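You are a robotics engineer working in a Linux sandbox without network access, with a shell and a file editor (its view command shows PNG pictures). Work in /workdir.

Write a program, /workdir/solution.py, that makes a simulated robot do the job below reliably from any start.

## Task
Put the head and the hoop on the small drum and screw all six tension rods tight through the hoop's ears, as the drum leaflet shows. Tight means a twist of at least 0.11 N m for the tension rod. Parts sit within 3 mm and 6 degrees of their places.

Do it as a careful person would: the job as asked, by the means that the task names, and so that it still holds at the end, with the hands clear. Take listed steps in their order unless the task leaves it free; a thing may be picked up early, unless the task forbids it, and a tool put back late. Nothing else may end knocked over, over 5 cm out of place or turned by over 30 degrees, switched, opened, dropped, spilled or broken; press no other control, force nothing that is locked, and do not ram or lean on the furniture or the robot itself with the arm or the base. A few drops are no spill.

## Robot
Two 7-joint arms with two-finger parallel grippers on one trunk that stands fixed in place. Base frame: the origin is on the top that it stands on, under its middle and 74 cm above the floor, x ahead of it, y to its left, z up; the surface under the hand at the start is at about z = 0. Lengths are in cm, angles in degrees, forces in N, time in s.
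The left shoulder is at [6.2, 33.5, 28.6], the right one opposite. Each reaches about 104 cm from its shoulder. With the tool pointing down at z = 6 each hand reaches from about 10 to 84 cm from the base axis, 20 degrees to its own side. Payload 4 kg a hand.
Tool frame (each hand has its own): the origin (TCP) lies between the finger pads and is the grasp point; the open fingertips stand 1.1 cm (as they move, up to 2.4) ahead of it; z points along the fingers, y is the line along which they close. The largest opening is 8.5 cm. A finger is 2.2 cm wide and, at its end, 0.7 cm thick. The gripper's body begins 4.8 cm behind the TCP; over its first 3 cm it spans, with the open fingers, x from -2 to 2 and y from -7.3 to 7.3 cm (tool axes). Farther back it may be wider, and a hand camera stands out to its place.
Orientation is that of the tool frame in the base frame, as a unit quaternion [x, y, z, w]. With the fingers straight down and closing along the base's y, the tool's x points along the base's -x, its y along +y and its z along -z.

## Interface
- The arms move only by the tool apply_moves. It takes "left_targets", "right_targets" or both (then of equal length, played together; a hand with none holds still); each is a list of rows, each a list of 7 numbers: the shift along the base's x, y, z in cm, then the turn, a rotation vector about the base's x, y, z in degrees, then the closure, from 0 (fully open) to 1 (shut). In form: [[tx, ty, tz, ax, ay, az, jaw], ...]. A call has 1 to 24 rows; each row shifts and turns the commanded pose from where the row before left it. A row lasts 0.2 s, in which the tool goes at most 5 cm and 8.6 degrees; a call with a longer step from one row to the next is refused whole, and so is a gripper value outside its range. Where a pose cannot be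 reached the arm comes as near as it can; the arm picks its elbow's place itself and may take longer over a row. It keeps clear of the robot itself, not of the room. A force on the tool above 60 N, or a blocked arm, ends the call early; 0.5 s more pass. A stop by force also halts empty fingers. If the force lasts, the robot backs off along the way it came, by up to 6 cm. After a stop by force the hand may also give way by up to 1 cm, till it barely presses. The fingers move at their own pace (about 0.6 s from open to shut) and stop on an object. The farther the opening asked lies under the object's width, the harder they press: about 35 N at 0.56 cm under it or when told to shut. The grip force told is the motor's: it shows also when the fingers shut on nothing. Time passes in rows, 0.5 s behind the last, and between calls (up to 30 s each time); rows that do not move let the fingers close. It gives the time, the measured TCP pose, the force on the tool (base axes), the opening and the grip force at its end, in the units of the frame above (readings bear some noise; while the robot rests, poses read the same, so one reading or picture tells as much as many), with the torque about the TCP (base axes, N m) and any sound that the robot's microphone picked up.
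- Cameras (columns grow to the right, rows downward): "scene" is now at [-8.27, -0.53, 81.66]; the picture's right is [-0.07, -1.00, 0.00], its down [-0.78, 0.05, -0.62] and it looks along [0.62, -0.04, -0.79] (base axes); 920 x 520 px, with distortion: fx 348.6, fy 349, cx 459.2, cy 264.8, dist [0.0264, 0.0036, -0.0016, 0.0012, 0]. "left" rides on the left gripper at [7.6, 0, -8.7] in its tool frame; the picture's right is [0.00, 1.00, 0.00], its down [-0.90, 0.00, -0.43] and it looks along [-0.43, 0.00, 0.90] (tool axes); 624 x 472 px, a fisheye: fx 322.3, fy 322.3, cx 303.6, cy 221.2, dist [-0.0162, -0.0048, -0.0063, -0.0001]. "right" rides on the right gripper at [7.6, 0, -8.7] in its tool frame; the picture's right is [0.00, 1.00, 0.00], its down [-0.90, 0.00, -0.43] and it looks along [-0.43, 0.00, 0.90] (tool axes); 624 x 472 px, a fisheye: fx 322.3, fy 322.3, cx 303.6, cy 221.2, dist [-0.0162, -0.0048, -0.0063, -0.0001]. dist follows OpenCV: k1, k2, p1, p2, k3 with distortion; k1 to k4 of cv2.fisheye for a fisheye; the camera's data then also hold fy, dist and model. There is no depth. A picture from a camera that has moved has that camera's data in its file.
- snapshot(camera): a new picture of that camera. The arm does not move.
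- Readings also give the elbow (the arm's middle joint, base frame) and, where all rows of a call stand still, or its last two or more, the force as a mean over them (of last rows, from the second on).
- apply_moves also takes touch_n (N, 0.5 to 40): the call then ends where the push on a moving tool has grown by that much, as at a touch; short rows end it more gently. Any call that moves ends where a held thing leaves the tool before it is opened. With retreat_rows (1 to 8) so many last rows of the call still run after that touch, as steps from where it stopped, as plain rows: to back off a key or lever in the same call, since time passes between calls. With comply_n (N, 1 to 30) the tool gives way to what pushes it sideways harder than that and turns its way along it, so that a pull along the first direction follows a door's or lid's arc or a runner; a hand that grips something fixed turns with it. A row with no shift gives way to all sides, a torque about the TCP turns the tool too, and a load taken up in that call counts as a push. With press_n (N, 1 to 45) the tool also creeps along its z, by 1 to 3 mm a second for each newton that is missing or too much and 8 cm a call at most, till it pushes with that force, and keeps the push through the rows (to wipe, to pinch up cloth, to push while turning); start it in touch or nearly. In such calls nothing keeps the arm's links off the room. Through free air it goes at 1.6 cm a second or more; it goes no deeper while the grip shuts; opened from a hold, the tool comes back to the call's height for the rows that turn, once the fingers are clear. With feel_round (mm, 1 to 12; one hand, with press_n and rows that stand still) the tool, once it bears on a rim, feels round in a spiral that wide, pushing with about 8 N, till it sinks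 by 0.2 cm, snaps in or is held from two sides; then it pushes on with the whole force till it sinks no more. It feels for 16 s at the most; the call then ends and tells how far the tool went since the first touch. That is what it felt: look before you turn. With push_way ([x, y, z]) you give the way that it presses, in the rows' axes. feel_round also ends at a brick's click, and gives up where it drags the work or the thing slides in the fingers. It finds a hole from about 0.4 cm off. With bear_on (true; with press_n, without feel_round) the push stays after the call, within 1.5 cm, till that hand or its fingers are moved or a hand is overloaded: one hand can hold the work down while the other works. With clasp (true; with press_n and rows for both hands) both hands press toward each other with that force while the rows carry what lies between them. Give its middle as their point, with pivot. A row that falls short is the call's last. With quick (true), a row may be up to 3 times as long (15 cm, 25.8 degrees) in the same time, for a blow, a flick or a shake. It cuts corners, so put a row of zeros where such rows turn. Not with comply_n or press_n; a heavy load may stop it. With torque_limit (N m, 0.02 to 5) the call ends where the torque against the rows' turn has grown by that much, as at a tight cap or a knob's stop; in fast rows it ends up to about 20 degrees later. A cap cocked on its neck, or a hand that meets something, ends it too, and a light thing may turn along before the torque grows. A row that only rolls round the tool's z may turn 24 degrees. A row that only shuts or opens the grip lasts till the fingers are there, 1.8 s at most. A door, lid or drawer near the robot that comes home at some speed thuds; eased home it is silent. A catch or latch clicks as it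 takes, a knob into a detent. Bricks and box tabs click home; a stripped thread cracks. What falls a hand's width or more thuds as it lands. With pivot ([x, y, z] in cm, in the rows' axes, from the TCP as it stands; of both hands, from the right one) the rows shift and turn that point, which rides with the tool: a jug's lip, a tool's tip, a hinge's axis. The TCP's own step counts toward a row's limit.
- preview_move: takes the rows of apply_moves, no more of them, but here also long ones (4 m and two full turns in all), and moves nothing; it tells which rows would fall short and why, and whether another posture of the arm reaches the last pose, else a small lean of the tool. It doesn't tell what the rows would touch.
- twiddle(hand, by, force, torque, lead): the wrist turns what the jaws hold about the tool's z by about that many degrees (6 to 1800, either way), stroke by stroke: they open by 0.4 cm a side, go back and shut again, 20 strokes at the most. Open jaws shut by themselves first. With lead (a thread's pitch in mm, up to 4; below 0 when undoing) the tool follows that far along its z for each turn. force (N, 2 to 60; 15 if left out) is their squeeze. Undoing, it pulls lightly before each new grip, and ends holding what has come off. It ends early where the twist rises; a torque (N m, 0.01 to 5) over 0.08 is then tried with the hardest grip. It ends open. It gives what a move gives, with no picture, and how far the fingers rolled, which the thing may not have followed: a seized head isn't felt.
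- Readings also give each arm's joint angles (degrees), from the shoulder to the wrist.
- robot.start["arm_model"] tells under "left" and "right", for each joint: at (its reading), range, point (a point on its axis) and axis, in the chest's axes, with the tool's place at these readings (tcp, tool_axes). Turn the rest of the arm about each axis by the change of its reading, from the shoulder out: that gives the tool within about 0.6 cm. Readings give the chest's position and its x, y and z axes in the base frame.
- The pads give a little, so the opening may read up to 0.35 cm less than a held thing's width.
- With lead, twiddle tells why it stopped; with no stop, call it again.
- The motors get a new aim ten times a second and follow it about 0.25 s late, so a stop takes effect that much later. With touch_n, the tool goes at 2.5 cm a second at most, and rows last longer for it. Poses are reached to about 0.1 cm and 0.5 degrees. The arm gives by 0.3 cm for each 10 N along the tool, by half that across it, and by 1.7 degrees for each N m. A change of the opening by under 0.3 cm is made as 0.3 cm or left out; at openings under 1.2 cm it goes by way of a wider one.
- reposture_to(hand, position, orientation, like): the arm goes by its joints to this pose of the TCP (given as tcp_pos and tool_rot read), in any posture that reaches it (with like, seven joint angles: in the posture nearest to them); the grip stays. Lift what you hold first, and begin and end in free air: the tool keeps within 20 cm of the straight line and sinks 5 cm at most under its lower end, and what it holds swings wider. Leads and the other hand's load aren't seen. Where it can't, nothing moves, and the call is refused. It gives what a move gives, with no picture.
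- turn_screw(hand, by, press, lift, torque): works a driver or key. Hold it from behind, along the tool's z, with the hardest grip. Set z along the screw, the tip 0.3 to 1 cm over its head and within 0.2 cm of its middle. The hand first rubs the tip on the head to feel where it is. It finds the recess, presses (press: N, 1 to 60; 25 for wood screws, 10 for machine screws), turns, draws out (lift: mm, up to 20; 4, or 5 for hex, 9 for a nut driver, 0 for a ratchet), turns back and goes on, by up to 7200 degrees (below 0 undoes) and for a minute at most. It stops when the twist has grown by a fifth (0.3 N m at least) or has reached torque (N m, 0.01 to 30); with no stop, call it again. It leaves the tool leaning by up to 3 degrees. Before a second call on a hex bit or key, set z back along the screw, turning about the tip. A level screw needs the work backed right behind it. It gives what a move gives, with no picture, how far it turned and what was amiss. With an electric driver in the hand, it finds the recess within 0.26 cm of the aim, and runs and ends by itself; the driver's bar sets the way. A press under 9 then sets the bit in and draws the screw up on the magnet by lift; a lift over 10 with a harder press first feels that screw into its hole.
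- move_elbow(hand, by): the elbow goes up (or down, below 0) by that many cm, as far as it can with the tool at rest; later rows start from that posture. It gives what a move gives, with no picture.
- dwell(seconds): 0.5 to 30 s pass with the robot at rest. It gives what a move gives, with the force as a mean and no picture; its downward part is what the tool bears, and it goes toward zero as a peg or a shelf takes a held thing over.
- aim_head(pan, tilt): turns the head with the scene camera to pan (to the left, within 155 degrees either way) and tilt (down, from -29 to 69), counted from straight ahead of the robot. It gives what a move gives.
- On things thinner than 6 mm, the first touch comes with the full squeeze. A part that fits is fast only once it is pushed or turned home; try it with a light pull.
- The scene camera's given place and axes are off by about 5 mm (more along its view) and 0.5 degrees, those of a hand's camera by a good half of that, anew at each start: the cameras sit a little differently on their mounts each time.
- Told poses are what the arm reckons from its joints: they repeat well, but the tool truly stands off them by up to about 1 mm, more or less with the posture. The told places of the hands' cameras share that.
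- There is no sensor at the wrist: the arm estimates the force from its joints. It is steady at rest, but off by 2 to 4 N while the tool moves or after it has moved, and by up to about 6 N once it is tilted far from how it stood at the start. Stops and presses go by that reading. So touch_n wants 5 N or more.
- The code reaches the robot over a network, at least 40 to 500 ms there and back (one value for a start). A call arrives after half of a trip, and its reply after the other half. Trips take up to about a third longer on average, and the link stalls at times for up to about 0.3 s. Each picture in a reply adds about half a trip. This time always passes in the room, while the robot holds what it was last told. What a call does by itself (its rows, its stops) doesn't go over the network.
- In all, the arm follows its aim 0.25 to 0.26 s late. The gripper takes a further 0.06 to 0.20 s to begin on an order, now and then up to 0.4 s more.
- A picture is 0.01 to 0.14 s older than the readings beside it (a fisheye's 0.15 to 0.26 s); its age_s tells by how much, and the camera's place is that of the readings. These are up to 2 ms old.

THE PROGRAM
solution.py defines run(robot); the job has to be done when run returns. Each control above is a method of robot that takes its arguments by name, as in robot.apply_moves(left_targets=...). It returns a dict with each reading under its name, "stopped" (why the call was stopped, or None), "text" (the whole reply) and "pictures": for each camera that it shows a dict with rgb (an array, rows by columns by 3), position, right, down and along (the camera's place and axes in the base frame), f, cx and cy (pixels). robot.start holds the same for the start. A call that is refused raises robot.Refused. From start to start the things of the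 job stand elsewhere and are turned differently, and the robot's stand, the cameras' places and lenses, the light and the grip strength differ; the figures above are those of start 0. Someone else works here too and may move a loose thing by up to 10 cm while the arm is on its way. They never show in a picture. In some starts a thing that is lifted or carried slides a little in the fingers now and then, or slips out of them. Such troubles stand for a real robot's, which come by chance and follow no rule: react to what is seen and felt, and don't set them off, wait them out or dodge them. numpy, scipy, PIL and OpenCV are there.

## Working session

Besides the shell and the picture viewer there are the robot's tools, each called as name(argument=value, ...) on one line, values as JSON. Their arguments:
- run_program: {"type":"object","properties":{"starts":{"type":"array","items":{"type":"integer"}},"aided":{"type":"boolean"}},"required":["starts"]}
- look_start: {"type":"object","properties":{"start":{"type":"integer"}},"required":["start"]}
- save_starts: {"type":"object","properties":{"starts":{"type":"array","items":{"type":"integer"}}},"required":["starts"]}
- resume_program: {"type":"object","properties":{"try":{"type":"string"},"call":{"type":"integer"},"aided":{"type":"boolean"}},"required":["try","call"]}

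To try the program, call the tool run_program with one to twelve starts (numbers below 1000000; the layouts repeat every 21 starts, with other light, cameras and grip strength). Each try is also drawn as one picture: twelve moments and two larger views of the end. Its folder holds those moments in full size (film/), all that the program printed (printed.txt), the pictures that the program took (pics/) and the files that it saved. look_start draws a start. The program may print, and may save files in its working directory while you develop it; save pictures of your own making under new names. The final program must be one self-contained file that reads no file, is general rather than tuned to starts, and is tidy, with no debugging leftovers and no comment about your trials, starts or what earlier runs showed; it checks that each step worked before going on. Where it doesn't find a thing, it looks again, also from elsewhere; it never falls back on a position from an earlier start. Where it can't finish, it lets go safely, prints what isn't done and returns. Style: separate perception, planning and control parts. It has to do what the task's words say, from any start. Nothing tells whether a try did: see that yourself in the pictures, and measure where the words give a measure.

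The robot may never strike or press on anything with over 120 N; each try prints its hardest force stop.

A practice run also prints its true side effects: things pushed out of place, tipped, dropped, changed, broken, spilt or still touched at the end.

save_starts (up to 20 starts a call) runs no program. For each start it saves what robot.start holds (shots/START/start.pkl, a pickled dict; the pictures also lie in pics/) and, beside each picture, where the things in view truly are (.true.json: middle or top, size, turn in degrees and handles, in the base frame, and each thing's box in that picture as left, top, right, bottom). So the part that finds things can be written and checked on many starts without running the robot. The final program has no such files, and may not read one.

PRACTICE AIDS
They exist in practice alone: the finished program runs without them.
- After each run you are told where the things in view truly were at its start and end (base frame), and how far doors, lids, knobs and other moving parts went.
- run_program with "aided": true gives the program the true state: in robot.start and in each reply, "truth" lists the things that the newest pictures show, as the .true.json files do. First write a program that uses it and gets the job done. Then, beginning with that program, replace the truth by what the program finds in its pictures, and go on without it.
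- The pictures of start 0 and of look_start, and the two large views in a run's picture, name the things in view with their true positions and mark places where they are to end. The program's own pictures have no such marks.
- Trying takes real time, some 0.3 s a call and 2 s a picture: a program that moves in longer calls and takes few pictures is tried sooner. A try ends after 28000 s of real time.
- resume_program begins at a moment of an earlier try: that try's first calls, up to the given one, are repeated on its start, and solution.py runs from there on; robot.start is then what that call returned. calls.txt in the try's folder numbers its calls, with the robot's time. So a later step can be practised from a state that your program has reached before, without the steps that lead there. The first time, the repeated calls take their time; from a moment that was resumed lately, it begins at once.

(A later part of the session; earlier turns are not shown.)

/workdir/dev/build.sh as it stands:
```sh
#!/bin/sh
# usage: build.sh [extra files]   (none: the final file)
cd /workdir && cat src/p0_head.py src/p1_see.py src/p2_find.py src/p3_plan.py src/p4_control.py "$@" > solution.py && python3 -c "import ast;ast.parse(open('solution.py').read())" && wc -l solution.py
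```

```bash
cd /workdir && ls dev dev/old src && wc -l src/* && cat dev/build.sh && cp -r src dev/old/src_027
```

```text
dev:
aided1.py
base.py
build.sh
cam.py
crop.py
ctl.py
ed.py
elbow.py
h1.py
h2.py
lab.py
leaf.png
mock.py
mont.py
mounts.pkl
old
pairs.py
s1.py
s10.py
s2.py
s3.py
s4.py
s5.py
s6.py
s7.py
s8.py
s9.py
sc0.png
sc1.png
sc2.png
sc3.png
slides.py
t1.py
t2.py
t3.py
t4.py
tw.py
tw2.py
tw3.py
v.png
v1.png
v2.png
wrap.py
x_1.py
x_2.py
x_3.py
x_key.py
x_room.py

dev/old:
dims.py
final_021.py
src_021
src_023
src_pre23
t1.py
t10.py
t11.py
t12.py
t2.py
t3.py
t4.py
t5.py
t6.py
t7.py
t8.py
t9.py

src:
old
p0_head.py
p1_see.py
p2_find.py
p3_plan.py
p4_control.py
      0 src/old
     78 src/p0_head.py
    344 src/p1_see.py
    297 src/p2_find.py
    239 src/p3_plan.py
    862 src/p4_control.py
   1820 totalwc: src/old: Is a directory
```

```bash
cd /workdir && cat src/p0_head.py src/p1_see.py
```

```text
"""Assembles a small drum: head, hoop and six tension rods screwed tight.

Lengths are in cm and angles in degrees, in the robot's base frame. The file has
three parts: perception (edge models of the parts, fitted to the pictures of the
hand cameras), planning (where the hands go) and control (the moves and the job).
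"""
import copy
from dataclasses import dataclass, replace
from functools import partial

import cv2
import numpy as np
from scipy.optimize import least_squares
from scipy.spatial.transform import Rotation

SIDES = ("left", "right")
SIGN = {"left": 1.0, "right": -1.0}
OTHER = {"left": "right", "right": "left"}
UP = np.array([0.0, 0.0, 1.0])
OPEN = 8.5

# A hand's camera in its tool frame: the place, and the picture's right, down and along.
CAMERA_PLACE = np.array([7.6, 0.0, -8.7])
CAMERA_AXES = np.array([[0.0, 1.0, 0.0], [-0.9026, 0.0, -0.4305], [-0.4305, 0.0, 0.9026]])
MOUNT_SCATTER = np.array([0.25, 0.25, 0.4, 0.4, 0.4, 0.4])

# Sizes of the parts and the heights at which they rest.
FELT_Z = 1.0
TRAY = np.array([[-14.5, -39.0], [18.5, 39.0]])     # its corners, from the shell
RIM_Z = 9.5                 # top of the shell
LUG_RADIUS = 9.3            # circle of the lugs and of the hoop's ears
LUG_TOP_Z = 7.2
LUG_MOUTH_Z = 6.9           # where a rod's tip meets the thread
HEAD_RADIUS = 8.26
HEAD_HEIGHT = 1.4
HEAD_STAND_Z = 5.2          # top of the head on its stand
HEAD_SEATED_Z = 9.7
HOOP_WALL_RADIUS = 8.0
HOOP_HEIGHT = 2.1
HOOP_SEATED_Z = 11.1
EAR_Z = 9.3                 # top of an ear of the seated hoop
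ROD_LENGTH = 6.5
ROD_WAIST = 4.0             # from its tip to the middle of its stem
WING_MIDDLE = 5.9           # to the middle of its wing
SHANK_GRIP = 1.2            # and to where its shank can be pinched
RACK_TOP_Z = 4.4
ROD_RACKED_Z = 1.4          # tip of a rod that stands in its rack
ROD_SEATED_Z = 6.3
THREAD_TURN = 6 * 360.0     # from the lug's mouth to the seat
TIGHT_TWIST = 0.11          # N m
TWIST_WANDER = 0.2          # by so much the wrist's reading of a twist may be off


def unit(angle):
    """The level unit vector at this angle from the x axis."""
    return np.array([np.cos(np.radians(angle)), np.sin(np.radians(angle)), 0.0])


def bearing(vector):
    return float(np.degrees(np.arctan2(vector[1], vector[0])))


def wrap(angle, period=360.0):
    return (angle + period / 2) % period - period / 2


def at_height(point, z):
    return np.array([point[0], point[1], z], float)


def gap(a, b):
    """The level distance between two points."""
    return float(np.hypot(a[0] - b[0], a[1] - b[1]))


def fingertip(opening):
    """How far the fingertips stand ahead of the TCP at this opening."""
    return 2.4 - 0.018 * opening ** 2


# ---------------------------------------------------------------- perception: pictures

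def grain_of(rgb, clear):
    """Edge direction at each pixel as a doubled-angle vector, of length near 1 at clear edges."""
    tone = np.sqrt(rgb + 12.0)
    gx = cv2.Sobel(tone, cv2.CV_32F, 1, 0, scale=0.125)
    gy = cv2.Sobel(tone, cv2.CV_32F, 0, 1, scale=0.125)
    xx, yy, xy = (gx * gx).sum(-1), (gy * gy).sum(-1), (gx * gy).sum(-1)
    scale = (xx + yy + 0.35 ** 2) ** -0.85 * clear
    return np.dstack([(xx - yy) * scale, 2 * xy * scale])


def sample(image, pixels):
    flat = np.asarray(pixels, np.float32).reshape(-1, pixels.shape[-2], 2)
    return cv2.remap(image, flat, None, cv2.INTER_LINEAR).reshape(pixels.shape[:-1] + image.shape[2:])


class View:
    """A picture of a hand's fisheye camera, with the pose of that hand.

    mount is the camera's mounting error (shift and turn in its own axes); calibration
    sets it in place. The fingers, at this opening, are masked out.
    """

    def __init__(self, picture, side, tcp, mount, opening):
        self.side, self.tcp, self.mount = side, np.array(tcp, float), mount
        self.rgb = cv2.GaussianBlur(np.asarray(picture["rgb"], np.float32), (0, 0), 0.6)
        self.told_axes = np.array([picture["right"], picture["down"], picture["along"]], float)
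        self.tool = Rotation.from_matrix(self.told_axes.T @ CAMERA_AXES)
        self.told_place = self.tcp + self.tool.apply(CAMERA_PLACE)
        self.focal = np.array([picture["f"], picture.get("fy", picture["f"])], float)
        self.middle = np.array([picture["cx"], picture["cy"]], float)
        self.bend = [*np.array(picture["dist"], float)[3::-1], 1.0]
        self.clear = self._clear_pixels(opening)
        self.grain = grain_of(self.rgb, self.clear)

    @property
    def place(self):
        return self.told_place + self.mount[:3] @ self.told_axes

    def _masked(self, clear):
        twin = copy.copy(self)
        twin.clear, twin.grain = clear, grain_of(self.rgb, clear)
        return twin

    def with_fingers(self):
        return self._masked(self._clear_pixels(None))

    def without(self, rods):
        """The view with the brass of these rods masked out, however their wings are turned."""
        clear = self.clear.copy()
        for rod in rods:
            ends = rod.to_base(np.outer((3.5, 6.0), UP))
            width = 3.4 * self.focal[0] / np.linalg.norm(ends[1] - self.place)
            cv2.line(clear, *map(tuple, np.round(self.project(ends)).astype(int).tolist()), 0.0, int(width) + 1)
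        return self._masked(clear)

    def _axes(self, mount):
        return Rotation.from_rotvec(mount[3:], degrees=True).as_matrix() @ self.told_axes

    def project(self, points, mount=None):
        mount = self.mount if mount is None else mount
        local = (points - self.told_place - mount[:3] @ self.told_axes) @ self._axes(mount).T
        radius = np.hypot(local[..., 0], local[..., 1]) + 1e-9
        theta = np.minimum(np.arctan2(radius, local[..., 2]), 1.4)
        bent = theta * np.polyval(self.bend, theta * theta)
        return self.middle + self.focal * local[..., :2] * (bent / radius)[..., None]

    def on_level(self, pixel, z):
        """Where the ray through this pixel meets the level z."""
        flat = (np.asarray(pixel, float) - self.middle) / self.focal
        theta = bent = np.linalg.norm(flat) + 1e-9
        for _ in range(6):
            theta = bent / np.polyval(self.bend, min(theta, 1.4) ** 2)
        ray = np.append(np.sin(theta) * flat / bent, np.cos(theta)) @ self._axes(self.mount)
        return self.place + ray * (z - self.place[2]) / min(ray[2], -0.05)

    def _clear_pixels(self, opening):
        """1 where neither the gripper nor the edge of the lens is in the way."""
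        clear = np.zeros(self.rgb.shape[:2], np.float32)
        cv2.circle(clear, tuple(int(c) for c in self.middle), int(self.focal[0]), 1.0, -1)
        clear[:3] = clear[-3:] = clear[:, :3] = clear[:, -3:] = 0
        if opening is not None:
            half, tip = opening / 2, fingertip(opening) + 0.05
            finger = np.array([[0.95, half - 0.05, tip], [0.95, half + 0.95, tip], [1.3, half + 1.6, tip - 1.2],
                               [1.6, half + 2.4, tip - 4.2], [2.1, 7.6, -4.0], [2.1, 7.6, -8.0], [2.1, 0, -8.0],
                               [2.1, 0, -4.0], [-1.1, half - 0.15, tip - 3.7], [-1.1, half - 0.05, tip]])
            for mirror in (1, -1):
                outline = self.project(self.tcp + self.tool.apply(finger * [1, mirror, 1]))
                cv2.fillPoly(clear, [np.round(outline).astype(np.int32)], 0.0)
        return clear

    def trace(self, points, tangents):
        """Pixels of edge points given in the base frame, and the edges' normals in the picture."""
        pixels = self.project(points)
        along = self.project(points + 0.02 * tangents) - pixels
        along /= np.linalg.norm(along, axis=-1, keepdims=True) + 1e-12
        return pixels, along[..., ::-1] * [1, -1]

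    def agreement(self, points, tangents):
        """For each edge point, how well the picture shows an edge of the right direction there."""
        pixels, normals = self.trace(points, tangents)
        grain, nx, ny = sample(self.grain, pixels), normals[..., 0], normals[..., 1]
        return grain[..., 0] * (nx * nx - ny * ny) + grain[..., 1] * 2 * nx * ny

    def edge_offsets(self, pixels, normals, reach):
        """Distance along each normal to the likeliest edge in the picture, and that edge's contrast."""
        steps = np.arange(-reach * 2.5 - 1, reach * 2.5 + 1.01, 0.5)
        line = pixels[:, None] + steps[None, :, None] * normals[:, None]
        along = normals[:, None, ::-1] * [1, -1]
        profile = sum(sample(self.rgb, line + k * along) for k in (-0.8, 0, 0.8)) / 3
        slope = np.linalg.norm(profile[:, 2:] - profile[:, :-2], axis=-1)
        before, here, after = slope[:, :-2], slope[:, 1:-1], slope[:, 2:]
        places = steps[2:-2]
        merit = np.sqrt(here) * np.exp(-0.5 * (places / reach) ** 2) * (here >= before) * (here >= after)
        best = (np.arange(len(pixels)), merit.argmax(1))
        bend = np.minimum(before[best] + after[best] - 2 * here[best], -1e-6)
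        offsets = places[best[1]] + 0.25 * np.clip((before[best] - after[best]) / bend, -1, 1)
        return offsets, here[best] * (merit[best] > 0)


# ---------------------------------------------------------------- perception: models of the parts

class Shape:
    """A part's edges in its own frame, and the upright tubes with which it hides other edges."""

    def __init__(self, radius=0.0, proof=()):
        self.radius = radius    # of the circle at the part's top
        self.proof = proof      # groups of edges, each of which must be found where it is in view
        self.points, self.tangents, self.tags = np.zeros((0, 3)), np.zeros((0, 3)), np.zeros(0, object)
        self.tubes, self.lumps = [], []

    def _add(self, tag, points, tangents):
        self.points = np.vstack([self.points, points])
        self.tangents = np.vstack([self.tangents, tangents])
        self.tags = np.append(self.tags, [tag] * len(points))

    def circle(self, tag, radius, z, centre=(0, 0, 0), arc=(0, 360)):
        angles = np.arange(*arc, min(20.0, 22.5 / radius))
        spokes = np.array([unit(angle) for angle in angles])
        self._add(tag, centre + radius * spokes + z * UP, np.cross(UP, spokes))

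    def line(self, tag, start, end):
        span = np.subtract(end, start)
        shares = np.linspace(0.1, 0.9, int(max(8, 6 * np.linalg.norm(span))))
        self._add(tag, start + shares[:, None] * span, [span] * len(shares))

    def tube(self, inner, outer, bottom, top, centre=(0, 0, 0)):
        self.tubes.append((centre[0], centre[1], inner, outer, bottom, top))

    def lump(self, tag, corners):
        """A convex piece whose outline is an edge; it hides the lumps that are added after it."""
        self.lumps.append((tag, np.array(corners, float)))

    def hides(self, points, eye):
        hidden = np.zeros(len(points), bool)
        ray = eye - points
        rise = np.where(np.abs(ray[:, 2]) < 1e-6, 1e-6, ray[:, 2])
        for x, y, inner, outer, bottom, top in self.tubes:
            ends = np.clip((np.array([[bottom + 0.02], [top - 0.02]]) - points[:, 2]) / rise, 0, 1)
            a, b = points[:, :2] - (x, y) + ends[..., None] * ray[:, :2]
            span = b - a
            share = np.clip(-(a * span).sum(1) / ((span * span).sum(1) + 1e-9), 0, 1)
            nearest = np.linalg.norm(a + share[:, None] * span, axis=1)
            farthest = np.maximum(np.linalg.norm(a, axis=1), np.linalg.norm(b, axis=1))
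            hidden |= (ends[0] != ends[1]) & (nearest < outer - 0.005) & (farthest > inner + 0.005)
        return hidden


def cylinder(radius, bottom, top, centre=(0, 0, 0)):
    return [centre + radius * unit(angle) + z * UP for angle in range(0, 360, 15) for z in (bottom, top)]


def finger_shape():
    """The pads of the fully open fingers, in the tool frame."""
    shape = Shape(proof=[("pad",)])
    corners = np.array([[0.855, 5.10, 1.08], [0.855, 4.58, 1.08], [0.835, 4.27, 1.08], [-1.035, 4.26, 1.08],
                        [1.115, 4.895, -2.62], [1.115, 4.385, -2.62], [-0.985, 4.2, -1.52]])
    for mirror in (1, -1):
        for start, end in ((0, 1), (2, 3), (0, 4), (1, 5), (3, 6)):
            shape.line("pad", corners[start] * [1, mirror, 1], corners[end] * [1, mirror, 1])
    return shape


def shell_shape():
    """Origin at the middle of the rim; lugs at 0, 60, ... degrees."""
    shape, lug_top = Shape(7.25, [("rim",), ("lug", "bore")]), LUG_TOP_Z - RIM_Z
    shape.circle("rim", 7.53, 0)
    shape.circle("rim", 6.98, -0.4)
    shape.tube(6.98, 7.53, FELT_Z - RIM_Z, -0.4)
    for angle in range(0, 360, 60):
        centre = LUG_RADIUS * unit(angle)
        shape.circle("lug", 0.6, lug_top, centre)
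        shape.circle("bore", 0.23, lug_top, centre)
        shape.lump("tube", cylinder(0.6, lug_top - 3.2, lug_top, centre))
    return shape


def head_shape():
    """Origin at the middle of the spot."""
    shape = Shape(2.38, [("spot",), ("ring",)])
    shape.circle("spot", 2.38, 0)
    shape.circle("ring", HEAD_RADIUS, -0.7)
    shape.tube(0, 7.7, -0.7, 0)
    shape.tube(0, HEAD_RADIUS, -HEAD_HEIGHT, -0.7)
    return shape


def hoop_shape():
    """Origin at the middle of the top; ears at 0, 60, ... degrees."""
    shape, ear_top = Shape(8.05, [("top", "flange"), ("ear", "eye")]), EAR_Z - HOOP_SEATED_Z
    shape.circle("top", 8.34, -0.05)
    shape.circle("top", 7.81, 0)
    shape.tube(7.81, 8.34, -0.25, -0.05)
    shape.tube(7.81, 8.1, ear_top, -0.25)
    shape.tube(7.81, 8.72, -HOOP_HEIGHT, ear_top - 0.05)
    for angle in range(0, 360, 60):
        centre = LUG_RADIUS * unit(angle)
        shape.circle("ear", 0.92, ear_top, centre, (angle - 100, angle + 101))
        shape.circle("eye", 0.33, ear_top, centre)
        shape.tube(0.33, 0.92, -HOOP_HEIGHT, ear_top, centre)
        shape.circle("flange", 8.72, ear_top - 0.05, arc=(angle + 8, angle + 53))
    return shape


def rod_shape(upright):
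    """Origin at the tip; the wing lies along x. An upright rod also shows the edges on top of its wing."""
    shape = Shape(proof=[("wing", "facet", "end", "stem", "collar", "shank")])
    for sign in (1, -1) if upright else ():
        shape.line("facet", (-1.155, sign * 0.175, ROD_LENGTH), (1.155, sign * 0.175, ROD_LENGTH))
        for x, z in ((1.155, ROD_LENGTH), (1.27, ROD_LENGTH - 0.05)):
            shape.line("end", (sign * x, -0.2, z), (sign * x, 0.2, z))
    ball = [0.3 * (np.cos(np.radians(rise)) * unit(angle) + np.sin(np.radians(rise)) * UP)
            for angle in range(0, 360, 45) for rise in (-90, -45, 0, 45, 90)]
    core = [(x, y, z) for x in (-1.07, 1.07) for y in (-0.08, 0.08) for z in (5.4, 6.2)]
    shape.lump("wing", [np.add(corner, spoke) for corner in core for spoke in ball])
    shape.lump("stem", cylinder(0.3, 3.2, 5.1))
    shape.lump("collar", cylinder(0.6, 3.0, 3.2))
    shape.lump("shank", cylinder(0.25, 0.0, 3.0))
    return shape


def slab_shape():
    """A wide block that hides whatever is below its origin."""
    shape = Shape()
    shape.tube(0, 500, -20, 0)
    return shape


FINGERS, SHELL, HEAD, HOOP, SLAB = finger_shape(), shell_shape(), head_shape(), hoop_shape(), slab_shape()
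ROD, STRAY_ROD = rod_shape(upright=True), rod_shape(upright=False)


class Part:
    """A shape at a pose: x, y, z, then a turn about z and leans about x and y, after its rest attitude."""

    def __init__(self, shape, place, yaw=0.0, rest=np.eye(3)):
        self.shape, self.rest = shape, rest
        self.pose = np.array([*place, yaw, 0.0, 0.0], float)
        self.match = {}         # tag: (edge points in view, edge points found) in the last fit

    @property
    def place(self):
        return self.pose[:3].copy()

    @property
    def yaw(self):
        return float(self.pose[3])

    @property
    def lean(self):
        return float(np.degrees(np.arccos(np.clip(self.axes()[2, 2], -1, 1))))

    def at(self, z):
        """The part lying level at this height."""
        return Part(self.shape, at_height(self.place, z), self.yaw, self.rest)

    def carried(self, pivot, turn, goal):
        """The part after it has been turned about a point, and that point has been taken to the goal."""
        yaw, *leans = (turn * Rotation.from_euler("zxy", self.pose[3:], degrees=True)).as_euler("zxy", degrees=True)
        moved = Part(self.shape, goal + turn.apply(self.place - pivot), self.yaw + wrap(yaw - self.yaw), self.rest)
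        moved.pose[4:] = leans
        return moved

    def axes(self, pose=None):
        pose = self.pose if pose is None else pose
        return Rotation.from_euler("zxy", pose[..., 3:], degrees=True).as_matrix() @ self.rest

    def to_base(self, points, pose=None):
        pose = self.pose if pose is None else pose
        return points @ self.axes(pose).T + pose[:3]

    def to_own(self, points):
        return (points - self.pose[:3]) @ self.axes()

    def in_view(self, *tags):
        return sum(self.match.get(tag, (0, 0))[0] for tag in tags or self.match)

    def found(self, *tags):
        """The share of the edge points in view, of these tags or of all, that the last fit found."""
        return sum(self.match.get(tag, (0, 0))[1] for tag in tags or self.match) / max(self.in_view(*tags), 1)

    def is_seen(self, share=0.45):
        groups = [tags for tags in self.shape.proof if self.in_view(*tags) >= 15]
        return bool(groups) and all(self.found(*tags) >= share for tags in groups)

    def outlines(self, view):
        """Each lump's outline as a ring of its corners, in the part's frame and in the picture."""
        for tag, corners in self.shape.lumps:
            pixels = view.project(self.to_base(corners)).astype(np.float32)
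            ring = cv2.convexHull(pixels, returnPoints=False)[:, 0]
            yield tag, corners[ring], pixels[ring]

    def edges(self, view, scene=()):
        """The edge points that this view shows, in the part's frame, with their tangents and tags."""
        points, tangents, tags = [self.shape.points], [self.shape.tangents], [self.shape.tags]
        rods = np.zeros(view.clear.shape, np.float32)
        for other in scene:
            for _, _, pixels in other.outlines(view) if other.shape is ROD else ():
                cv2.fillConvexPoly(rods, np.round(pixels).astype(np.int32), 1.0)
        rods = cv2.dilate(rods, np.ones((3, 3)))
        cover = rods.copy()
        for tag, corners, pixels in self.outlines(view):
            closed = np.vstack([corners, corners[:1]])
            walk = np.append(0, np.cumsum(np.linalg.norm(np.roll(pixels, -1, 0) - pixels, axis=1) + 1e-3))
            marks = np.arange(0, walk[-1], 3.0 if self.shape is SHELL else 2.0)
            here, there = (np.stack([np.interp((marks + d) % walk[-1], walk, c) for c in closed.T], 1) for d in (0, 0.7))
            free = sample(cover, view.project(self.to_base(here))) < 0.01
            points.append(here[free])
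            tangents.append((there - here)[free])
            tags.append(np.full(free.sum(), tag, object))
            cv2.fillConvexPoly(cover, np.round(pixels).astype(np.int32), 1.0)
        points, tangents, tags = np.vstack(points), np.vstack(tangents), np.concatenate(tags)
        in_base = self.to_base(points)
        shown = sample(view.clear - rods, view.project(in_base)) > 0.99
        for other in (self, *scene):
            shown &= ~other.shape.hides(other.to_own(in_base), other.to_own(view.place))
        tangents = tangents / (np.linalg.norm(tangents, axis=1, keepdims=True) + 1e-9)
        return points[shown], tangents[shown], tags[shown]


RACK_TOP = Part(SLAB, (RACK_TOP_Z - 0.1) * UP)
```

```bash
cd /workdir && cat src/p2_find.py
```

```text
# ---------------------------------------------------------------- perception: fitting and finding

def grid(half_widths, steps):
    """Pose changes on a grid."""
    lines = [np.arange(-round(half / step), round(half / step) + 1) * step for half, step in zip(half_widths, steps)]
    return np.stack([m.ravel() for m in np.meshgrid(*lines)], 1)


def search(views, part, changes, scene):
    """Moves the part by the one of these pose changes that suits the pictures best. Gives its score."""
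    scores = np.zeros(len(changes))
    for view in views:
        points, tangents, _ = part.edges(view, scene)
        if not len(points):
            return 0.0
        stride = 1 + len(points) // 160
        for batch in np.array_split(np.arange(len(changes)), 1 + len(changes) // 2000):
            poses = part.pose + changes[batch]
            turned = part.axes(poses).transpose(0, 2, 1)
            placed = points[::stride] @ turned + poses[:, None, :3]
            scores[batch] += stride * view.agreement(placed, tangents[::stride] @ turned).sum(1)
    part.pose = part.pose + changes[scores.argmax()]
    return scores.max()


def edge_errors(view, part, points, tangents, reach):
    """For each edge point: the offset of the picture's edge, its contrast, and its slope against the pose."""
    pixels, normals = view.trace(part.to_base(points), tangents @ part.axes().T)
    slopes = [((view.project(part.to_base(points, part.pose + nudge)) - pixels) * normals).sum(1) / nudge.sum()
              for nudge in np.diag([0.01, 0.01, 0.01, 0.05, 0.05, 0.05])]
    return *view.edge_offsets(pixels, normals, reach), np.transpose(slopes)


def refine(views, part, first, spread, scene):
    """Draws the part's edges onto the pictures', while the spread ties its pose to the first guess."""
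    part.match = {}
    for reaches in ((2.5, 2.0, 1.5), (1.2, 1.0, 1.0)):
        points, tangents, tags = zip(*(part.edges(view, scene) for view in views))
        if not all(map(len, points)):
            return
        for reach in reaches:
            errors = [edge_errors(view, part, *edges, reach) for view, *edges in zip(views, points, tangents)]
            offsets, contrast, slopes = map(np.concatenate, zip(*errors))
            slopes = slopes * spread
            weights = np.clip(contrast / 25, 0, 1) / (1 + (offsets / (0.6 * reach)) ** 2) ** 2
            drift = (part.pose - first) / np.maximum(spread, 1e-9)
            normal = np.eye(6) + slopes.T @ (slopes * weights[:, None])
            part.pose = part.pose + np.linalg.solve(normal, slopes.T @ (offsets * weights) - drift) * spread
    hit, tags = (np.abs(offsets) < 0.9) & (contrast > 8), np.concatenate(tags)
    part.match = {tag: (int((tags == tag).sum()), int(hit[tags == tag].sum())) for tag in set(tags)}


def follow(view, guess, shift, rise=0.0, turn=0.0, lean=0.0, scene=()):
    """The part as this view shows it, within about so much of the guess."""
    part, spread = copy.copy(guess), np.array([shift, shift, rise, turn, lean, lean], float)
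    sight = part.place - view.place
    pitch = 1.5 * np.linalg.norm(sight) / view.focal[0]
    steps = np.array([pitch, pitch, 0.25 if shift > rise / 4 else pitch, 5.0 if part.shape is ROD else 0.8, 1.5, 1.5])
    close = np.minimum(spread, steps) * [1, 1, 1, 0, 0, 0]
    for chosen in ([1, 1, 1, rise == 0, 0, 0], [0, 0, 0, 1, 0, 0], [0, 0, 0, 0, 1, 1]):
        if (spread * chosen).any():
            changes = grid(np.where(chosen, spread, close), steps)
            if shift > rise / 4:
                changes[:, :2] += changes[:, 2:3] * sight[:2] / sight[2]
            search([view], part, changes, scene)
    refine([view], part, guess.pose, spread, scene)
    return part


def ring_places(view, radius, z, count=4):
    """The likeliest middles of a circle of this radius on the level z."""
    ticks = np.linspace(-48, 48, 481)
    points = np.dstack([*np.meshgrid(ticks, ticks), np.zeros((481, 481))]) + at_height(view.place, z)
    pixels = view.project(points)
    grain = grain_of(sample(view.rgb, pixels), cv2.erode(sample(view.clear, pixels), np.ones((3, 3))))
    x, y = np.meshgrid(*[ticks[np.abs(ticks) < radius + 1]] * 2)
    band, angle = np.exp(-0.5 * ((np.hypot(x, y) - radius) / 0.25) ** 2), 2 * np.arctan2(y, x)
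    votes = sum(cv2.filter2D(grain[..., k], -1, band * wave(angle)) for k, wave in enumerate((np.cos, np.sin)))
    peaks = np.nonzero(votes == cv2.dilate(votes, np.ones((15, 15))))
    return points[peaks][np.argsort(-votes[peaks])[:count]]


def find_ring(view, shape, heights):
    """Looks all over the picture for a shell, head or hoop whose top is near one of these heights."""
    for lean in (0.0, 9.0):
        for z in heights:
            for place in ring_places(view, shape.radius, z):
                part = follow(view, Part(shape, place), 0.6, 1.2, 30 * (shape is not HEAD), lean)
                part = follow(view, part, 0.3, 0.5, 2 * (shape is not HEAD), lean)
                whole = len(shape.points) * (0.6 if shape is HEAD else 0.4)
                if part.is_seen(0.62) and part.in_view() > whole and all(part.in_view(*t) >= 15 for t in shape.proof):
                    return part
    return None


def find_drum(view):
    """Looks all over the picture for the head's spot with the seated hoop around it; rods may hide the eyes."""
    for place in ring_places(view, HEAD.radius, HEAD_SEATED_Z):
        hoop = follow(view, Part(HOOP, at_height(place, HOOP_SEATED_Z)), 0.4, turn=30)
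        if hoop.found("top", "flange") > 0.6 and hoop.found("ear") > 0.45 and hoop.in_view() > 0.4 * len(HOOP.points):
            return hoop
    return None


def brassiness(view):
    """How much each pixel stands out as brass; over 1 it clearly does."""
    red, green, blue = view.rgb.transpose(2, 0, 1)
    brass = np.clip((green - blue) / (red + 30), 0, None)
    return cv2.morphologyEx(brass, cv2.MORPH_TOPHAT, np.ones((25, 25))) * view.clear / 0.17


def brass_halo(view):
    """Near 1 on brass and just beside it, near 0 elsewhere."""
    return cv2.GaussianBlur(cv2.dilate(np.minimum(brassiness(view), 1), np.ones((7, 7))), (0, 0), 1.5)


def brass_spots(view, least=25):
    """The pixel at the middle of each small patch of brass."""
    patches = cv2.morphologyEx((brassiness(view) > 1).astype(np.uint8), cv2.MORPH_CLOSE, np.ones((3, 3)))
    _, _, sizes, middles = cv2.connectedComponentsWithStats(patches)
    return [middle for middle, size in zip(middles[1:], sizes[1:]) if size[4] >= least and max(size[2:4]) < 90]


def upright_rod(view, place, shift, scene=()):
    """The upright rod near this place of its tip, however its wing is turned."""
    return max((follow(view, Part(ROD, place, yaw), shift, turn=22, scene=scene) for yaw in (-45, 0, 45, 90)),
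               key=Part.found)


def find_racked_rods(view, drum):
    rods = []
    for spot in brass_spots(view):
        place = at_height(view.on_level(spot, ROD_RACKED_Z + 5.4), ROD_RACKED_Z)
        if gap(place, view.place) < 20 and gap(place, drum.place) > 16:
            rod = upright_rod(view, place, 0.6, [RACK_TOP])
            if rod.is_seen(0.62) and all(gap(rod.place, other.place) > 2 for other in rods):
                rods.append(rod)
    return rods


def surely_racked(views, drum):
    """The racked rods on whose places two views agree."""
    rods = [rod for view in views for rod in find_racked_rods(view, drum)]
    return [rod for rod in rods if sum(gap(rod.place, other.place) < 0.5 for other in rods) > 1]


def loose_brass(views, drum):
    """Places on the drum and on the tray where these views show brass; what is seen most steeply comes first."""
    sightings = []
    for view in views:
        for spot in brass_spots(view, least=8):
            high, low = view.on_level(spot, 12.0), view.on_level(spot, 2.5)
            offset = (low - drum.place)[:2]
            if gap(high, drum.place) < 12.5:
                sightings.append((gap(high, view.place), high))
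            if gap(low, drum.place) > 8 and (TRAY[0] < offset).all() and (offset < TRAY[1]).all():
                sightings.append((gap(low, view.place) + 5, low))
    places = []
    for _, place in sorted(sightings, key=lambda sighting: sighting[0]):
        if all(np.linalg.norm(place - other) > 4 for other in places):
            places.append(place)
    return places


def rod_attitudes():
    """The ways in which a rod stands, leans, lies on its wing's edge, lies flat, or is propped up by its tip."""
    rests = [(0, 360, range(0, 180, 15)), (18, 60, range(0, 180, 20)), (36, 24, range(0, 180, 30)),
             (56, 15, (0, 90)), (77, 8, (90,)), (94, 8, (0,)), (112, 10, (0, 90)), (130, 12, (0, 90))]
    return Rotation.from_euler("ZXZ", [(heading, tilt, spin) for tilt, step, spins in rests
                                       for heading in range(0, 360, step) for spin in spins], degrees=True)


def stray_guesses(views, target):
    """For each attitude of a rod, the place near the target at which its outline gets most votes from all views."""
    ticks, half, wide = np.arange(-4.5, 4.6, 0.12), 62, 150
    shifts = np.stack(np.meshgrid(ticks, ticks, np.arange(-2.75, 2.8, 0.25)), -1)
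    patches, corners = [], []
    for view in views:
        grain, brass, middle = cv2.GaussianBlur(view.grain, (0, 0), 1.0), brass_halo(view), view.project(target)
        window = middle + np.dstack(np.meshgrid(*[np.arange(-wide, wide + 1)] * 2))
        patches.append(sample(np.dstack([grain * (0.3 + 0.7 * brass[..., None]), grain * 0.7]), window))
        corners.append((view.project(target + shifts) - middle + wide - half).astype(np.float32))
    for attitude in rod_attitudes():
        rod, votes = Part(STRAY_ROD, target - attitude.apply(ROD_WAIST * UP), rest=attitude.as_matrix()), 0
        for view, patch, corner in zip(views, patches, corners):
            points, tangents, tags = rod.edges(view)
            pixels, normals = view.trace(rod.to_base(points), tangents @ rod.axes().T)
            column, row = np.clip(np.round(pixels - view.project(target) + half), 0, 2 * half).astype(int).T
            stamp, layer = np.zeros((2 * half + 1, 2 * half + 1, 4), np.float32), 2 * (tags == "shank")
            stamp[row, column, layer] = normals[:, 0] ** 2 - normals[:, 1] ** 2
            stamp[row, column, layer + 1] = 2 * normals[:, 0] * normals[:, 1]
            votes = votes + sample(cv2.matchTemplate(patch, stamp, cv2.TM_CCORR), corner) - 0.1 * len(points)
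        lowest = rod.to_base(np.outer((0, WING_MIDDLE), UP))[:, 2].min()
        votes[shifts[..., 2] + lowest < FELT_Z - 0.3] = 0
        rod.pose[:3] += shifts.reshape(-1, 3)[votes.argmax()]
        yield votes.max(), rod


def polish(views, rod):
    """Fits a rod of any attitude closely. Gives its score."""
    waist, turns = rod.axes() @ (ROD_WAIST * UP), grid([0, 0, 0, 6, 6, 6], [1, 1, 1, 3.0, 3.0, 3.0])
    turns[:, :3] = waist - Rotation.from_euler("zxy", turns[:, 3:], degrees=True).apply(waist)
    for changes in (turns, grid([0.2, 0.2, 0.4, 0, 0, 0], [0.1, 0.1, 0.2, 1, 1, 1])):
        search(views, rod, changes, ())
    refine(views, rod, rod.pose.copy(), np.array([1.0, 1.0, 1.0, 4.0, 4.0, 4.0]), ())
    return search(views, rod, np.zeros((1, 6)), ()) - 0.2 * rod.in_view()


def brass_share(view, rod):
    """How much of the outline of a rod's wing and stem has brass beside it. Its flat faces may mirror a lamp."""
    points, _, tags = rod.edges(view)
    pixels = view.project(rod.to_base(points[tags != "shank"]))
    return sample(brass_halo(view), pixels).mean() if len(pixels) else 0.0


def find_stray_rod(views, target, known):
    """The rod, other than the known ones, that two views show near the target, however it stands or lies."""
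    views = [view.without(known) for view in views]
    guesses = sorted(stray_guesses(views, target), key=lambda guess: -guess[0])
    rod = max((rod for _, rod in guesses[:16]), key=partial(polish, views))
    is_brass = max(brass_share(view, rod) for view in views) > 0.4
    return rod if is_brass and rod.is_seen(0.5) and rod.in_view("wing") >= 50 else None


def find_offered_rod(views, guess, pads):
    """The rod that the other hand holds out by its shank. It may have swung about the normal of those pads, or spun."""
    rod = Part(STRAY_ROD, guess.place, rest=guess.axes())
    for reach in (1.0, 0.4):
        for about in (pads, rod.axes()[:, 2]):
            pivot = rod.to_base(SHANK_GRIP * UP)
            poses = [rod.carried(pivot, Rotation.from_rotvec(angle * about, degrees=True), pivot).pose
                     for angle in reach * np.linspace(-15, 15, 21)]
            shifts = grid([0.4 * reach] * 3 + [0] * 3, [0.4 / 3 * reach] * 6)
            search(views, rod, (np.array(poses)[:, None] - rod.pose + shifts).reshape(-1, 6), ())
    refine(views, rod, rod.pose.copy(), np.array([0.1, 0.1, 0.1, 0.2, 0.2, 0.2]), ())
    return rod


def held_rod(view, grip):
    """A rod that hangs straight in the fingers, with its tip at this point of the tool frame."""
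    return Part(ROD, view.tcp + view.tool.apply(grip), rest=view.tool.as_matrix() @ np.diag([-1, 1, -1]))


def find_held_rod(view, grip):
    """The rod in the fingers. It may have slid along them, or even have shifted and swung."""
    straight = follow(view, held_rod(view, grip), 0.05, 0.9)
    if straight.is_seen(0.55):
        return straight
    askew = max((follow(view, held_rod(view, grip + slide * UP), 0.6, 0.7, lean=8) for slide in (-0.4, 0.6, 1.5)),
                key=Part.found)
    return askew if askew.found() > straight.found() + 0.12 else straight


def find_held_hoop(view, guess):
    """The hoop in the fingers. It may have slid along them and drooped about the point of the pinch."""
    pinch = view.tcp + view.tool.apply([0, 0, 1.3])
    hinge = unit(bearing(guess.place - pinch) + 90)
    poses = [guess.carried(pinch, Rotation.from_rotvec(droop * hinge, degrees=True), pinch - slide * UP).pose
             for droop in np.arange(-6, 26.1, 0.75) for slide in np.arange(-0.3, 1.3, 0.1)]
    drooped = copy.copy(guess)
    search([view], drooped, np.array(poses) - guess.pose, ())
    return max((follow(view, start, 0.4, 0.4, 2.5, 3.0) for start in (guess, drooped)), key=Part.found)


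def find_fingers(view):
    return follow(view.with_fingers(), Part(FINGERS, view.tcp, rest=view.tool.as_matrix()), 0.8, 1.25, 1.0, 0.5)


def calibrate(shells, fingers):
    """Finds the cameras' mounting errors. Gives the shell's true pose and the worst misfit in pixels.

    Both arguments list pairs of a view and the thing as it was fitted in that view alone.
    """
    mounts = {view.side: view.mount for view, _ in shells}
    marks, pads = SHELL.points[np.isin(SHELL.tags, ("rim", "bore"))][::9], FINGERS.points[::3]
    far = [(view, view.project(fit.to_base(marks))) for view, fit in shells]
    near = [(view, view.tcp + view.tool.apply(pads), view.project(fit.to_base(pads))) for view, fit in fingers]

    def shell_of(numbers):
        return Part(SHELL, at_height(numbers, RIM_Z), numbers[2])

    def misfits(numbers):
        trial = dict(zip(mounts, numbers[3:].reshape(-1, 6)))
        in_base = shell_of(numbers).to_base(marks)
        return ([view.project(in_base, trial[view.side]) - seen for view, seen in far]
                + [view.project(points, trial[view.side]) - seen for view, points, seen in near])

    def cost(numbers):
        return np.append(np.vstack(misfits(numbers)) / 2.5, numbers[3:].reshape(-1, 6) / MOUNT_SCATTER)

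    numbers = least_squares(cost, [*shells[0][1].pose[[0, 1, 3]], *np.zeros(6 * len(mounts))]).x
    worst = max(np.linalg.norm(errors, axis=1).mean() for errors in misfits(numbers))
    for mount, found in zip(mounts.values(), numbers[3:].reshape(-1, 6)):
        mount[:] = found
    return shell_of(numbers), worst
```

```bash
cd /workdir && cat src/p3_plan.py
```

```text
# ---------------------------------------------------------------- planning

DOWN = Rotation.from_quat([0, 1, 0, 0])
SHOULDER = {side: np.array([6.2, SIGN[side] * 33.5, 0.0]) for side in SIDES}
REACH = 65.0                # level, from a shoulder to a raised hand that points down
CLEAR_Z = 21.6              # a hand at this height carries a rod over all that is on the tray
ROD_OPENING = 3.8
ROD_GRIP = 7.1              # from the TCP down to the tip of a held rod
HOOP_GRIP = 1.65            # from the hoop's top down to the fingertips
STROKE_END = {"left": 70.0, "right": -290.0}
# Balls that fill out a hand's body and camera, in the tool frame: x, y, z and radius.
HAND_BALLS = np.array([[0, 2.3, -6.5, 2.4], [0, -2.3, -6.5, 2.4], [0, 0, -11.0, 4.2], [*CAMERA_PLACE, 2.2]])


@dataclass(frozen=True)
class Pose:
    """An aim for a hand. With no lean or roll the fingers point down; the camera is at yaw + 180.

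    The yaw is not wrapped: it stays within 0 to 290 for the left wrist and -290 to 0 for the right.
    """
    place: np.ndarray
    yaw: float
    lean: float = 0.0
    roll: float = 0.0
    opening: float = OPEN

    @property
    def angles(self):
        return np.array([self.yaw, self.lean, self.roll])

    @property
    def attitude(self):
        return Rotation.from_euler("ZYX", self.angles, degrees=True) * DOWN

    def at(self, z):
        return replace(self, place=at_height(self.place, z))

    def shifted(self, shift):
        return replace(self, place=self.place + shift)

    def backed(self, distance):
        return self.shifted(self.attitude.apply(-distance * UP))

    def opened(self, opening):
        return replace(self, opening=opening)

    def moved_to(self, place, attitude):
        yaw, lean, roll = (attitude * DOWN.inv()).as_euler("ZYX", degrees=True)
        return Pose(np.array(place, float), self.yaw + wrap(yaw - self.yaw), lean, roll, self.opening)

    def upright(self):
        return replace(self, lean=0.0, roll=0.0)

    def swung(self, pivot, turn):
        return self.moved_to(pivot + turn.apply(self.place - pivot), turn * self.attitude)

    def rows_to(self, goal, step, turn):
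        """How many rows it takes to get to the goal, if none is to be longer than a step or a turn."""
        yaw, lean, roll = np.abs(goal.angles - self.angles)
        return int(np.ceil(max(np.linalg.norm(goal.place - self.place) / step, np.hypot(yaw + roll, lean) / turn) - 1e-6))

    def toward(self, goal, share):
        angles = self.angles + share * (goal.angles - self.angles)
        return Pose(self.place + share * (goal.place - self.place), *angles, goal.opening)


def path(aims, legs, step, turn):
    """Each hand's poses, row by row. A leg gives the next goal of one hand or of both."""
    poses = {side: [aims[side]] for leg in legs for side in leg}
    for leg in legs:
        ends = {side: (way[-1], leg.get(side, way[-1])) for side, way in poses.items()}
        count = max(1, *(a.rows_to(b, step, turn) for a, b in ends.values()))
        for side, (start, goal) in ends.items():
            poses[side] += [start.toward(goal, k / count) for k in range(1, count + 1)]
    return {side: way[1:] for side, way in poses.items()}


def nearest_on(way, place):
    """The pose on this path that is nearest to a place."""
    poses = [start.toward(end, share) for start, end in zip(way, way[1:]) for share in np.linspace(0, 1, 21)]
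    return min(poses, key=lambda pose: np.linalg.norm(pose.place - place))


def over_the_top(aims, goals):
    """Legs that go straight up, across above all that is on the tray, and straight down."""
    up = {side: aims[side].at(CLEAR_Z) for side in goals if aims[side].place[2] < CLEAR_Z - 1.5}
    across = {side: goal.at(max(goal.place[2], CLEAR_Z)) for side, goal in goals.items()}
    down = {side: goal for side, goal in goals.items() if goal.place[2] < CLEAR_Z}
    return [leg for leg in (up, across, down) if leg]


def posture_for(side, pose):
    """Joint angles of the elbow-up posture in which the wrist has room to turn and takes up all of a lean."""
    azimuth = -SIGN[side] * bearing(pose.place - SHOULDER[side])
    return [azimuth, 28.0, 0.0, 78.0, -2 * pose.lean, 75.0, 180.0 - azimuth - SIGN[side] * pose.yaw]


def survey_poses(side):
    """High places from which a hand's camera covers its half of the work top."""
    return [Pose(np.array([x, SIGN[side] * y, 33.0]), SIGN[side] * 180) for x, y in ((52, 20), (58, 34), (45, 16))]


def park_pose(side, drum):
    return Pose(at_height(drum.place, 29.0) + [3, SIGN[side] * 24, 0], SIGN[side] * 180)


def making_way(side, drum, busy):
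    """The park pose, or one farther out if the other hand is busy in poses on this side of the drum."""
    pose = park_pose(side, drum)
    room = min(SIGN[side] * (pose.place[1] - other.place[1]) for other in busy)
    return pose.shifted([0, SIGN[side] * max(0.0, 20.0 - room), 0])


def look_pose(target, yaw, height, ahead=11.0, opening=OPEN):
    """The camera stands this high over the target and sees it `ahead` degrees off the vertical."""
    camera = target + height * (UP - unit(yaw) * np.tan(np.radians(ahead)))
    return Pose(camera + CAMERA_PLACE[0] * unit(yaw) + CAMERA_PLACE[2] * UP, yaw, opening=opening)


def stereo_poses(side, target, drum):
    """Two poses from which a hand's camera sees the target past the drum."""
    outward = bearing(target - drum.place)
    poses = [look_pose(target + 2.5 * unit(outward) + 5.5 * unit(outward + turn), SIGN[side] * 180, 23.0)
             for turn in (90, -90)]
    excess = max(0.0, *(gap(pose.place, SHOULDER[side]) - REACH for pose in poses))
    return [pose.shifted(excess * unit(bearing(SHOULDER[side] - target))) for pose in poses]


def carrying(pose, now, goal):
    """The pose that takes a held part from where it is now to the goal."""
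    turn = Rotation.from_matrix(goal.axes() @ now.axes().T)
    return pose.moved_to(goal.place + turn.apply(pose.place - now.place), turn * pose.attitude)


def cross_axis(part):
    """The direction of the lug or ear that lies nearest to the left."""
    return 90.0 + wrap(part.yaw - 90.0, 60.0)


def cradle(top, axis, slack):
    """Both hands, leaning, with the sides of their fingers at the ring of a head that has its top here."""
    opening, poses = 5.0, {}
    reach = np.sqrt(HEAD_RADIUS ** 2 - (opening / 2) ** 2) + slack
    under = float(np.clip(top[2] - HEAD_HEIGHT - FELT_Z - 0.25, -0.25, 1.2))
    for side in SIDES:
        pose = Pose(np.zeros(3), axis - 90 + SIGN[side] * 90, lean=20.0, opening=opening)
        touch = top - HEAD_HEIGHT * UP + SIGN[side] * reach * unit(axis)
        poses[side] = pose.shifted(touch - pose.attitude.apply([1.1, 0, 2.05 - under]))
    return poses


def hoop_pinch(side, hoop, shell):
    """Fingers astride the hoop's wall, midway between two ears, with the camera toward the drum."""
    axis = cross_axis(hoop)
    outward = axis + (90 if hoop.place[0] > shell.place[0] - 5.5 else -90)
    wall = hoop.to_base(HOOP_WALL_RADIUS * unit(outward - hoop.yaw))
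    return Pose(wall + (fingertip(0) - HOOP_GRIP) * UP, axis - 90 + SIGN[side] * 90, opening=3.0)


def rod_pinch(side, rod, opening=3.0, yaw=180.0):
    """Fingers on the flat faces of a rod's wing, in that one of the two ways which is nearer to this yaw."""
    near, axes = Pose(np.zeros(3), SIGN[side] * yaw, opening=opening), rod.axes()
    if axes[:, 0] @ unit(near.yaw) < 0:
        axes = axes * [-1, -1, 1]
    return near.moved_to(rod.to_base(ROD_GRIP * UP), Rotation.from_matrix(axes) * DOWN)


def easing(pose, rod):
    """A rod that leans in a hole is jammed there. This pose has brought it halfway upright and begun to draw it."""
    return pose.swung(rod.to_base(2.6 * UP), Rotation.from_rotvec(np.cross(rod.axes()[:, 2], UP) / 2)).backed(0.5)


def cross_pinches(side, rod, along, opening):
    """Fingertips on either side of a lying rod, with the camera over its tip; upright first, then leaning."""
    heading = wrap(bearing(rod.axes()[:, 2]) - SIGN[side] * 145)
    yaw = float(np.clip(heading, -150, 150))
    poses = [Pose(np.zeros(3), SIGN[side] * 145 + yaw, lean, roll, opening + abs(heading - yaw) / 25)
             for roll in (0, 12, -12) for lean in (0, 12, 24)]
    return [pose.shifted(rod.to_base(along * UP)).backed(fingertip(0)) for pose in poses]


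def free_felt(side, drum):
    """A place between the drum and the racks with room for a hand all round."""
    return at_height(drum.place, FELT_Z) + [5, SIGN[side] * 17, 0]


def room_for(pose, drum, racked):
    """How far a hand in this pose keeps from the drum, the racked rods, the tray and what stands before the tray."""
    centres = pose.place + pose.attitude.apply(HAND_BALLS[:, :3])
    rooms = [centres[:, 0] - (drum.place[0] + TRAY[0, 0] - 4.0), centres[:, 2] - RACK_TOP_Z]
    for part, radius, foot in [(drum, LUG_RADIUS, ROD_SEATED_Z)] + [(rod, 0.0, ROD_RACKED_Z) for rod in racked]:
        beside = np.linalg.norm((centres - part.place)[:, :2], axis=1) - (radius + 1.4)
        rooms.append(np.hypot(np.maximum(beside, 0), np.maximum(centres[:, 2] - (foot + ROD_LENGTH), 0)))
    return float((np.min(rooms, axis=0) - HAND_BALLS[:, 3]).min())


def handover(giver, pinch, rod, drum):
    """Over the drum, one hand offers the wing of a rod that it has by the shank. Gives its pose and the rod."""
    shank, to_tool = rod.to_base(SHANK_GRIP * UP), pinch.attitude.inv()
    grip, axis = to_tool.apply([shank - pinch.place, rod.axes()[:, 2]]) * [1, 0, 1]
    squaring = Rotation.align_vectors([axis], [to_tool.apply(rod.axes()[:, 2])])[0]
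    meeting = at_height(drum.place, 17.0) + [0, SIGN[giver] * 2, 0]
    offer = Pose(meeting, SIGN[giver] * 270, lean=bearing([-axis[2], axis[0]]) / 2, opening=0.0)
    return offer.shifted(-offer.attitude.apply(grip)), rod.carried(shank, offer.attitude * squaring * to_tool, meeting)


def offer_looks(side, rod):
    """Two poses in line with an offered rod, from which the taking hand's camera sees it."""
    pose = rod_pinch(side, rod, ROD_OPENING, 200.0).backed(5.0)
    return [pose.swung(pose.place, Rotation.from_rotvec(-SIGN[side] * 60 * rod.axes()[:, 2], degrees=True)), pose]


def nearer_side(place):
    return min(SIDES, key=lambda side: gap(place, SHOULDER[side]))


def next_lug(side, shell, filled):
    """As an angle in the shell's frame. A hand leaves the near lugs, which both hands reach, for the last."""
    first = cross_axis(shell) - shell.yaw - 90 + SIGN[side] * 90
    angles = (round(first + SIGN[side] * turn) % 360 for turn in (0, -60, 60, 120, 180, 240))
    return next(angle for angle in angles if angle not in filled)


def on_lug_circle(part, angle, z):
    return at_height(part.to_base(LUG_RADIUS * unit(angle) - 2.0 * UP), z)


def insertion_yaw(side, shell):
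    """The camera is outside of the drum, and the wings will end side by side as in the leaflet."""
    return float(np.clip(cross_axis(shell) - 90 + SIGN[side] * 270, -288, 288))


def lug_look_pose(side, shell, angle):
    """A hand with a rod stands so that its camera sees the lug's mouth beside the ear."""
    yaw = insertion_yaw(side, shell)
    aside = unit(yaw + 90) * (1 if unit(yaw + 90) @ unit(shell.yaw + angle) > -0.3 else -1)
    return Pose(on_lug_circle(shell, angle, CLEAR_Z) - 4.5 * unit(yaw) + 6 * aside, yaw, opening=0.0)
```

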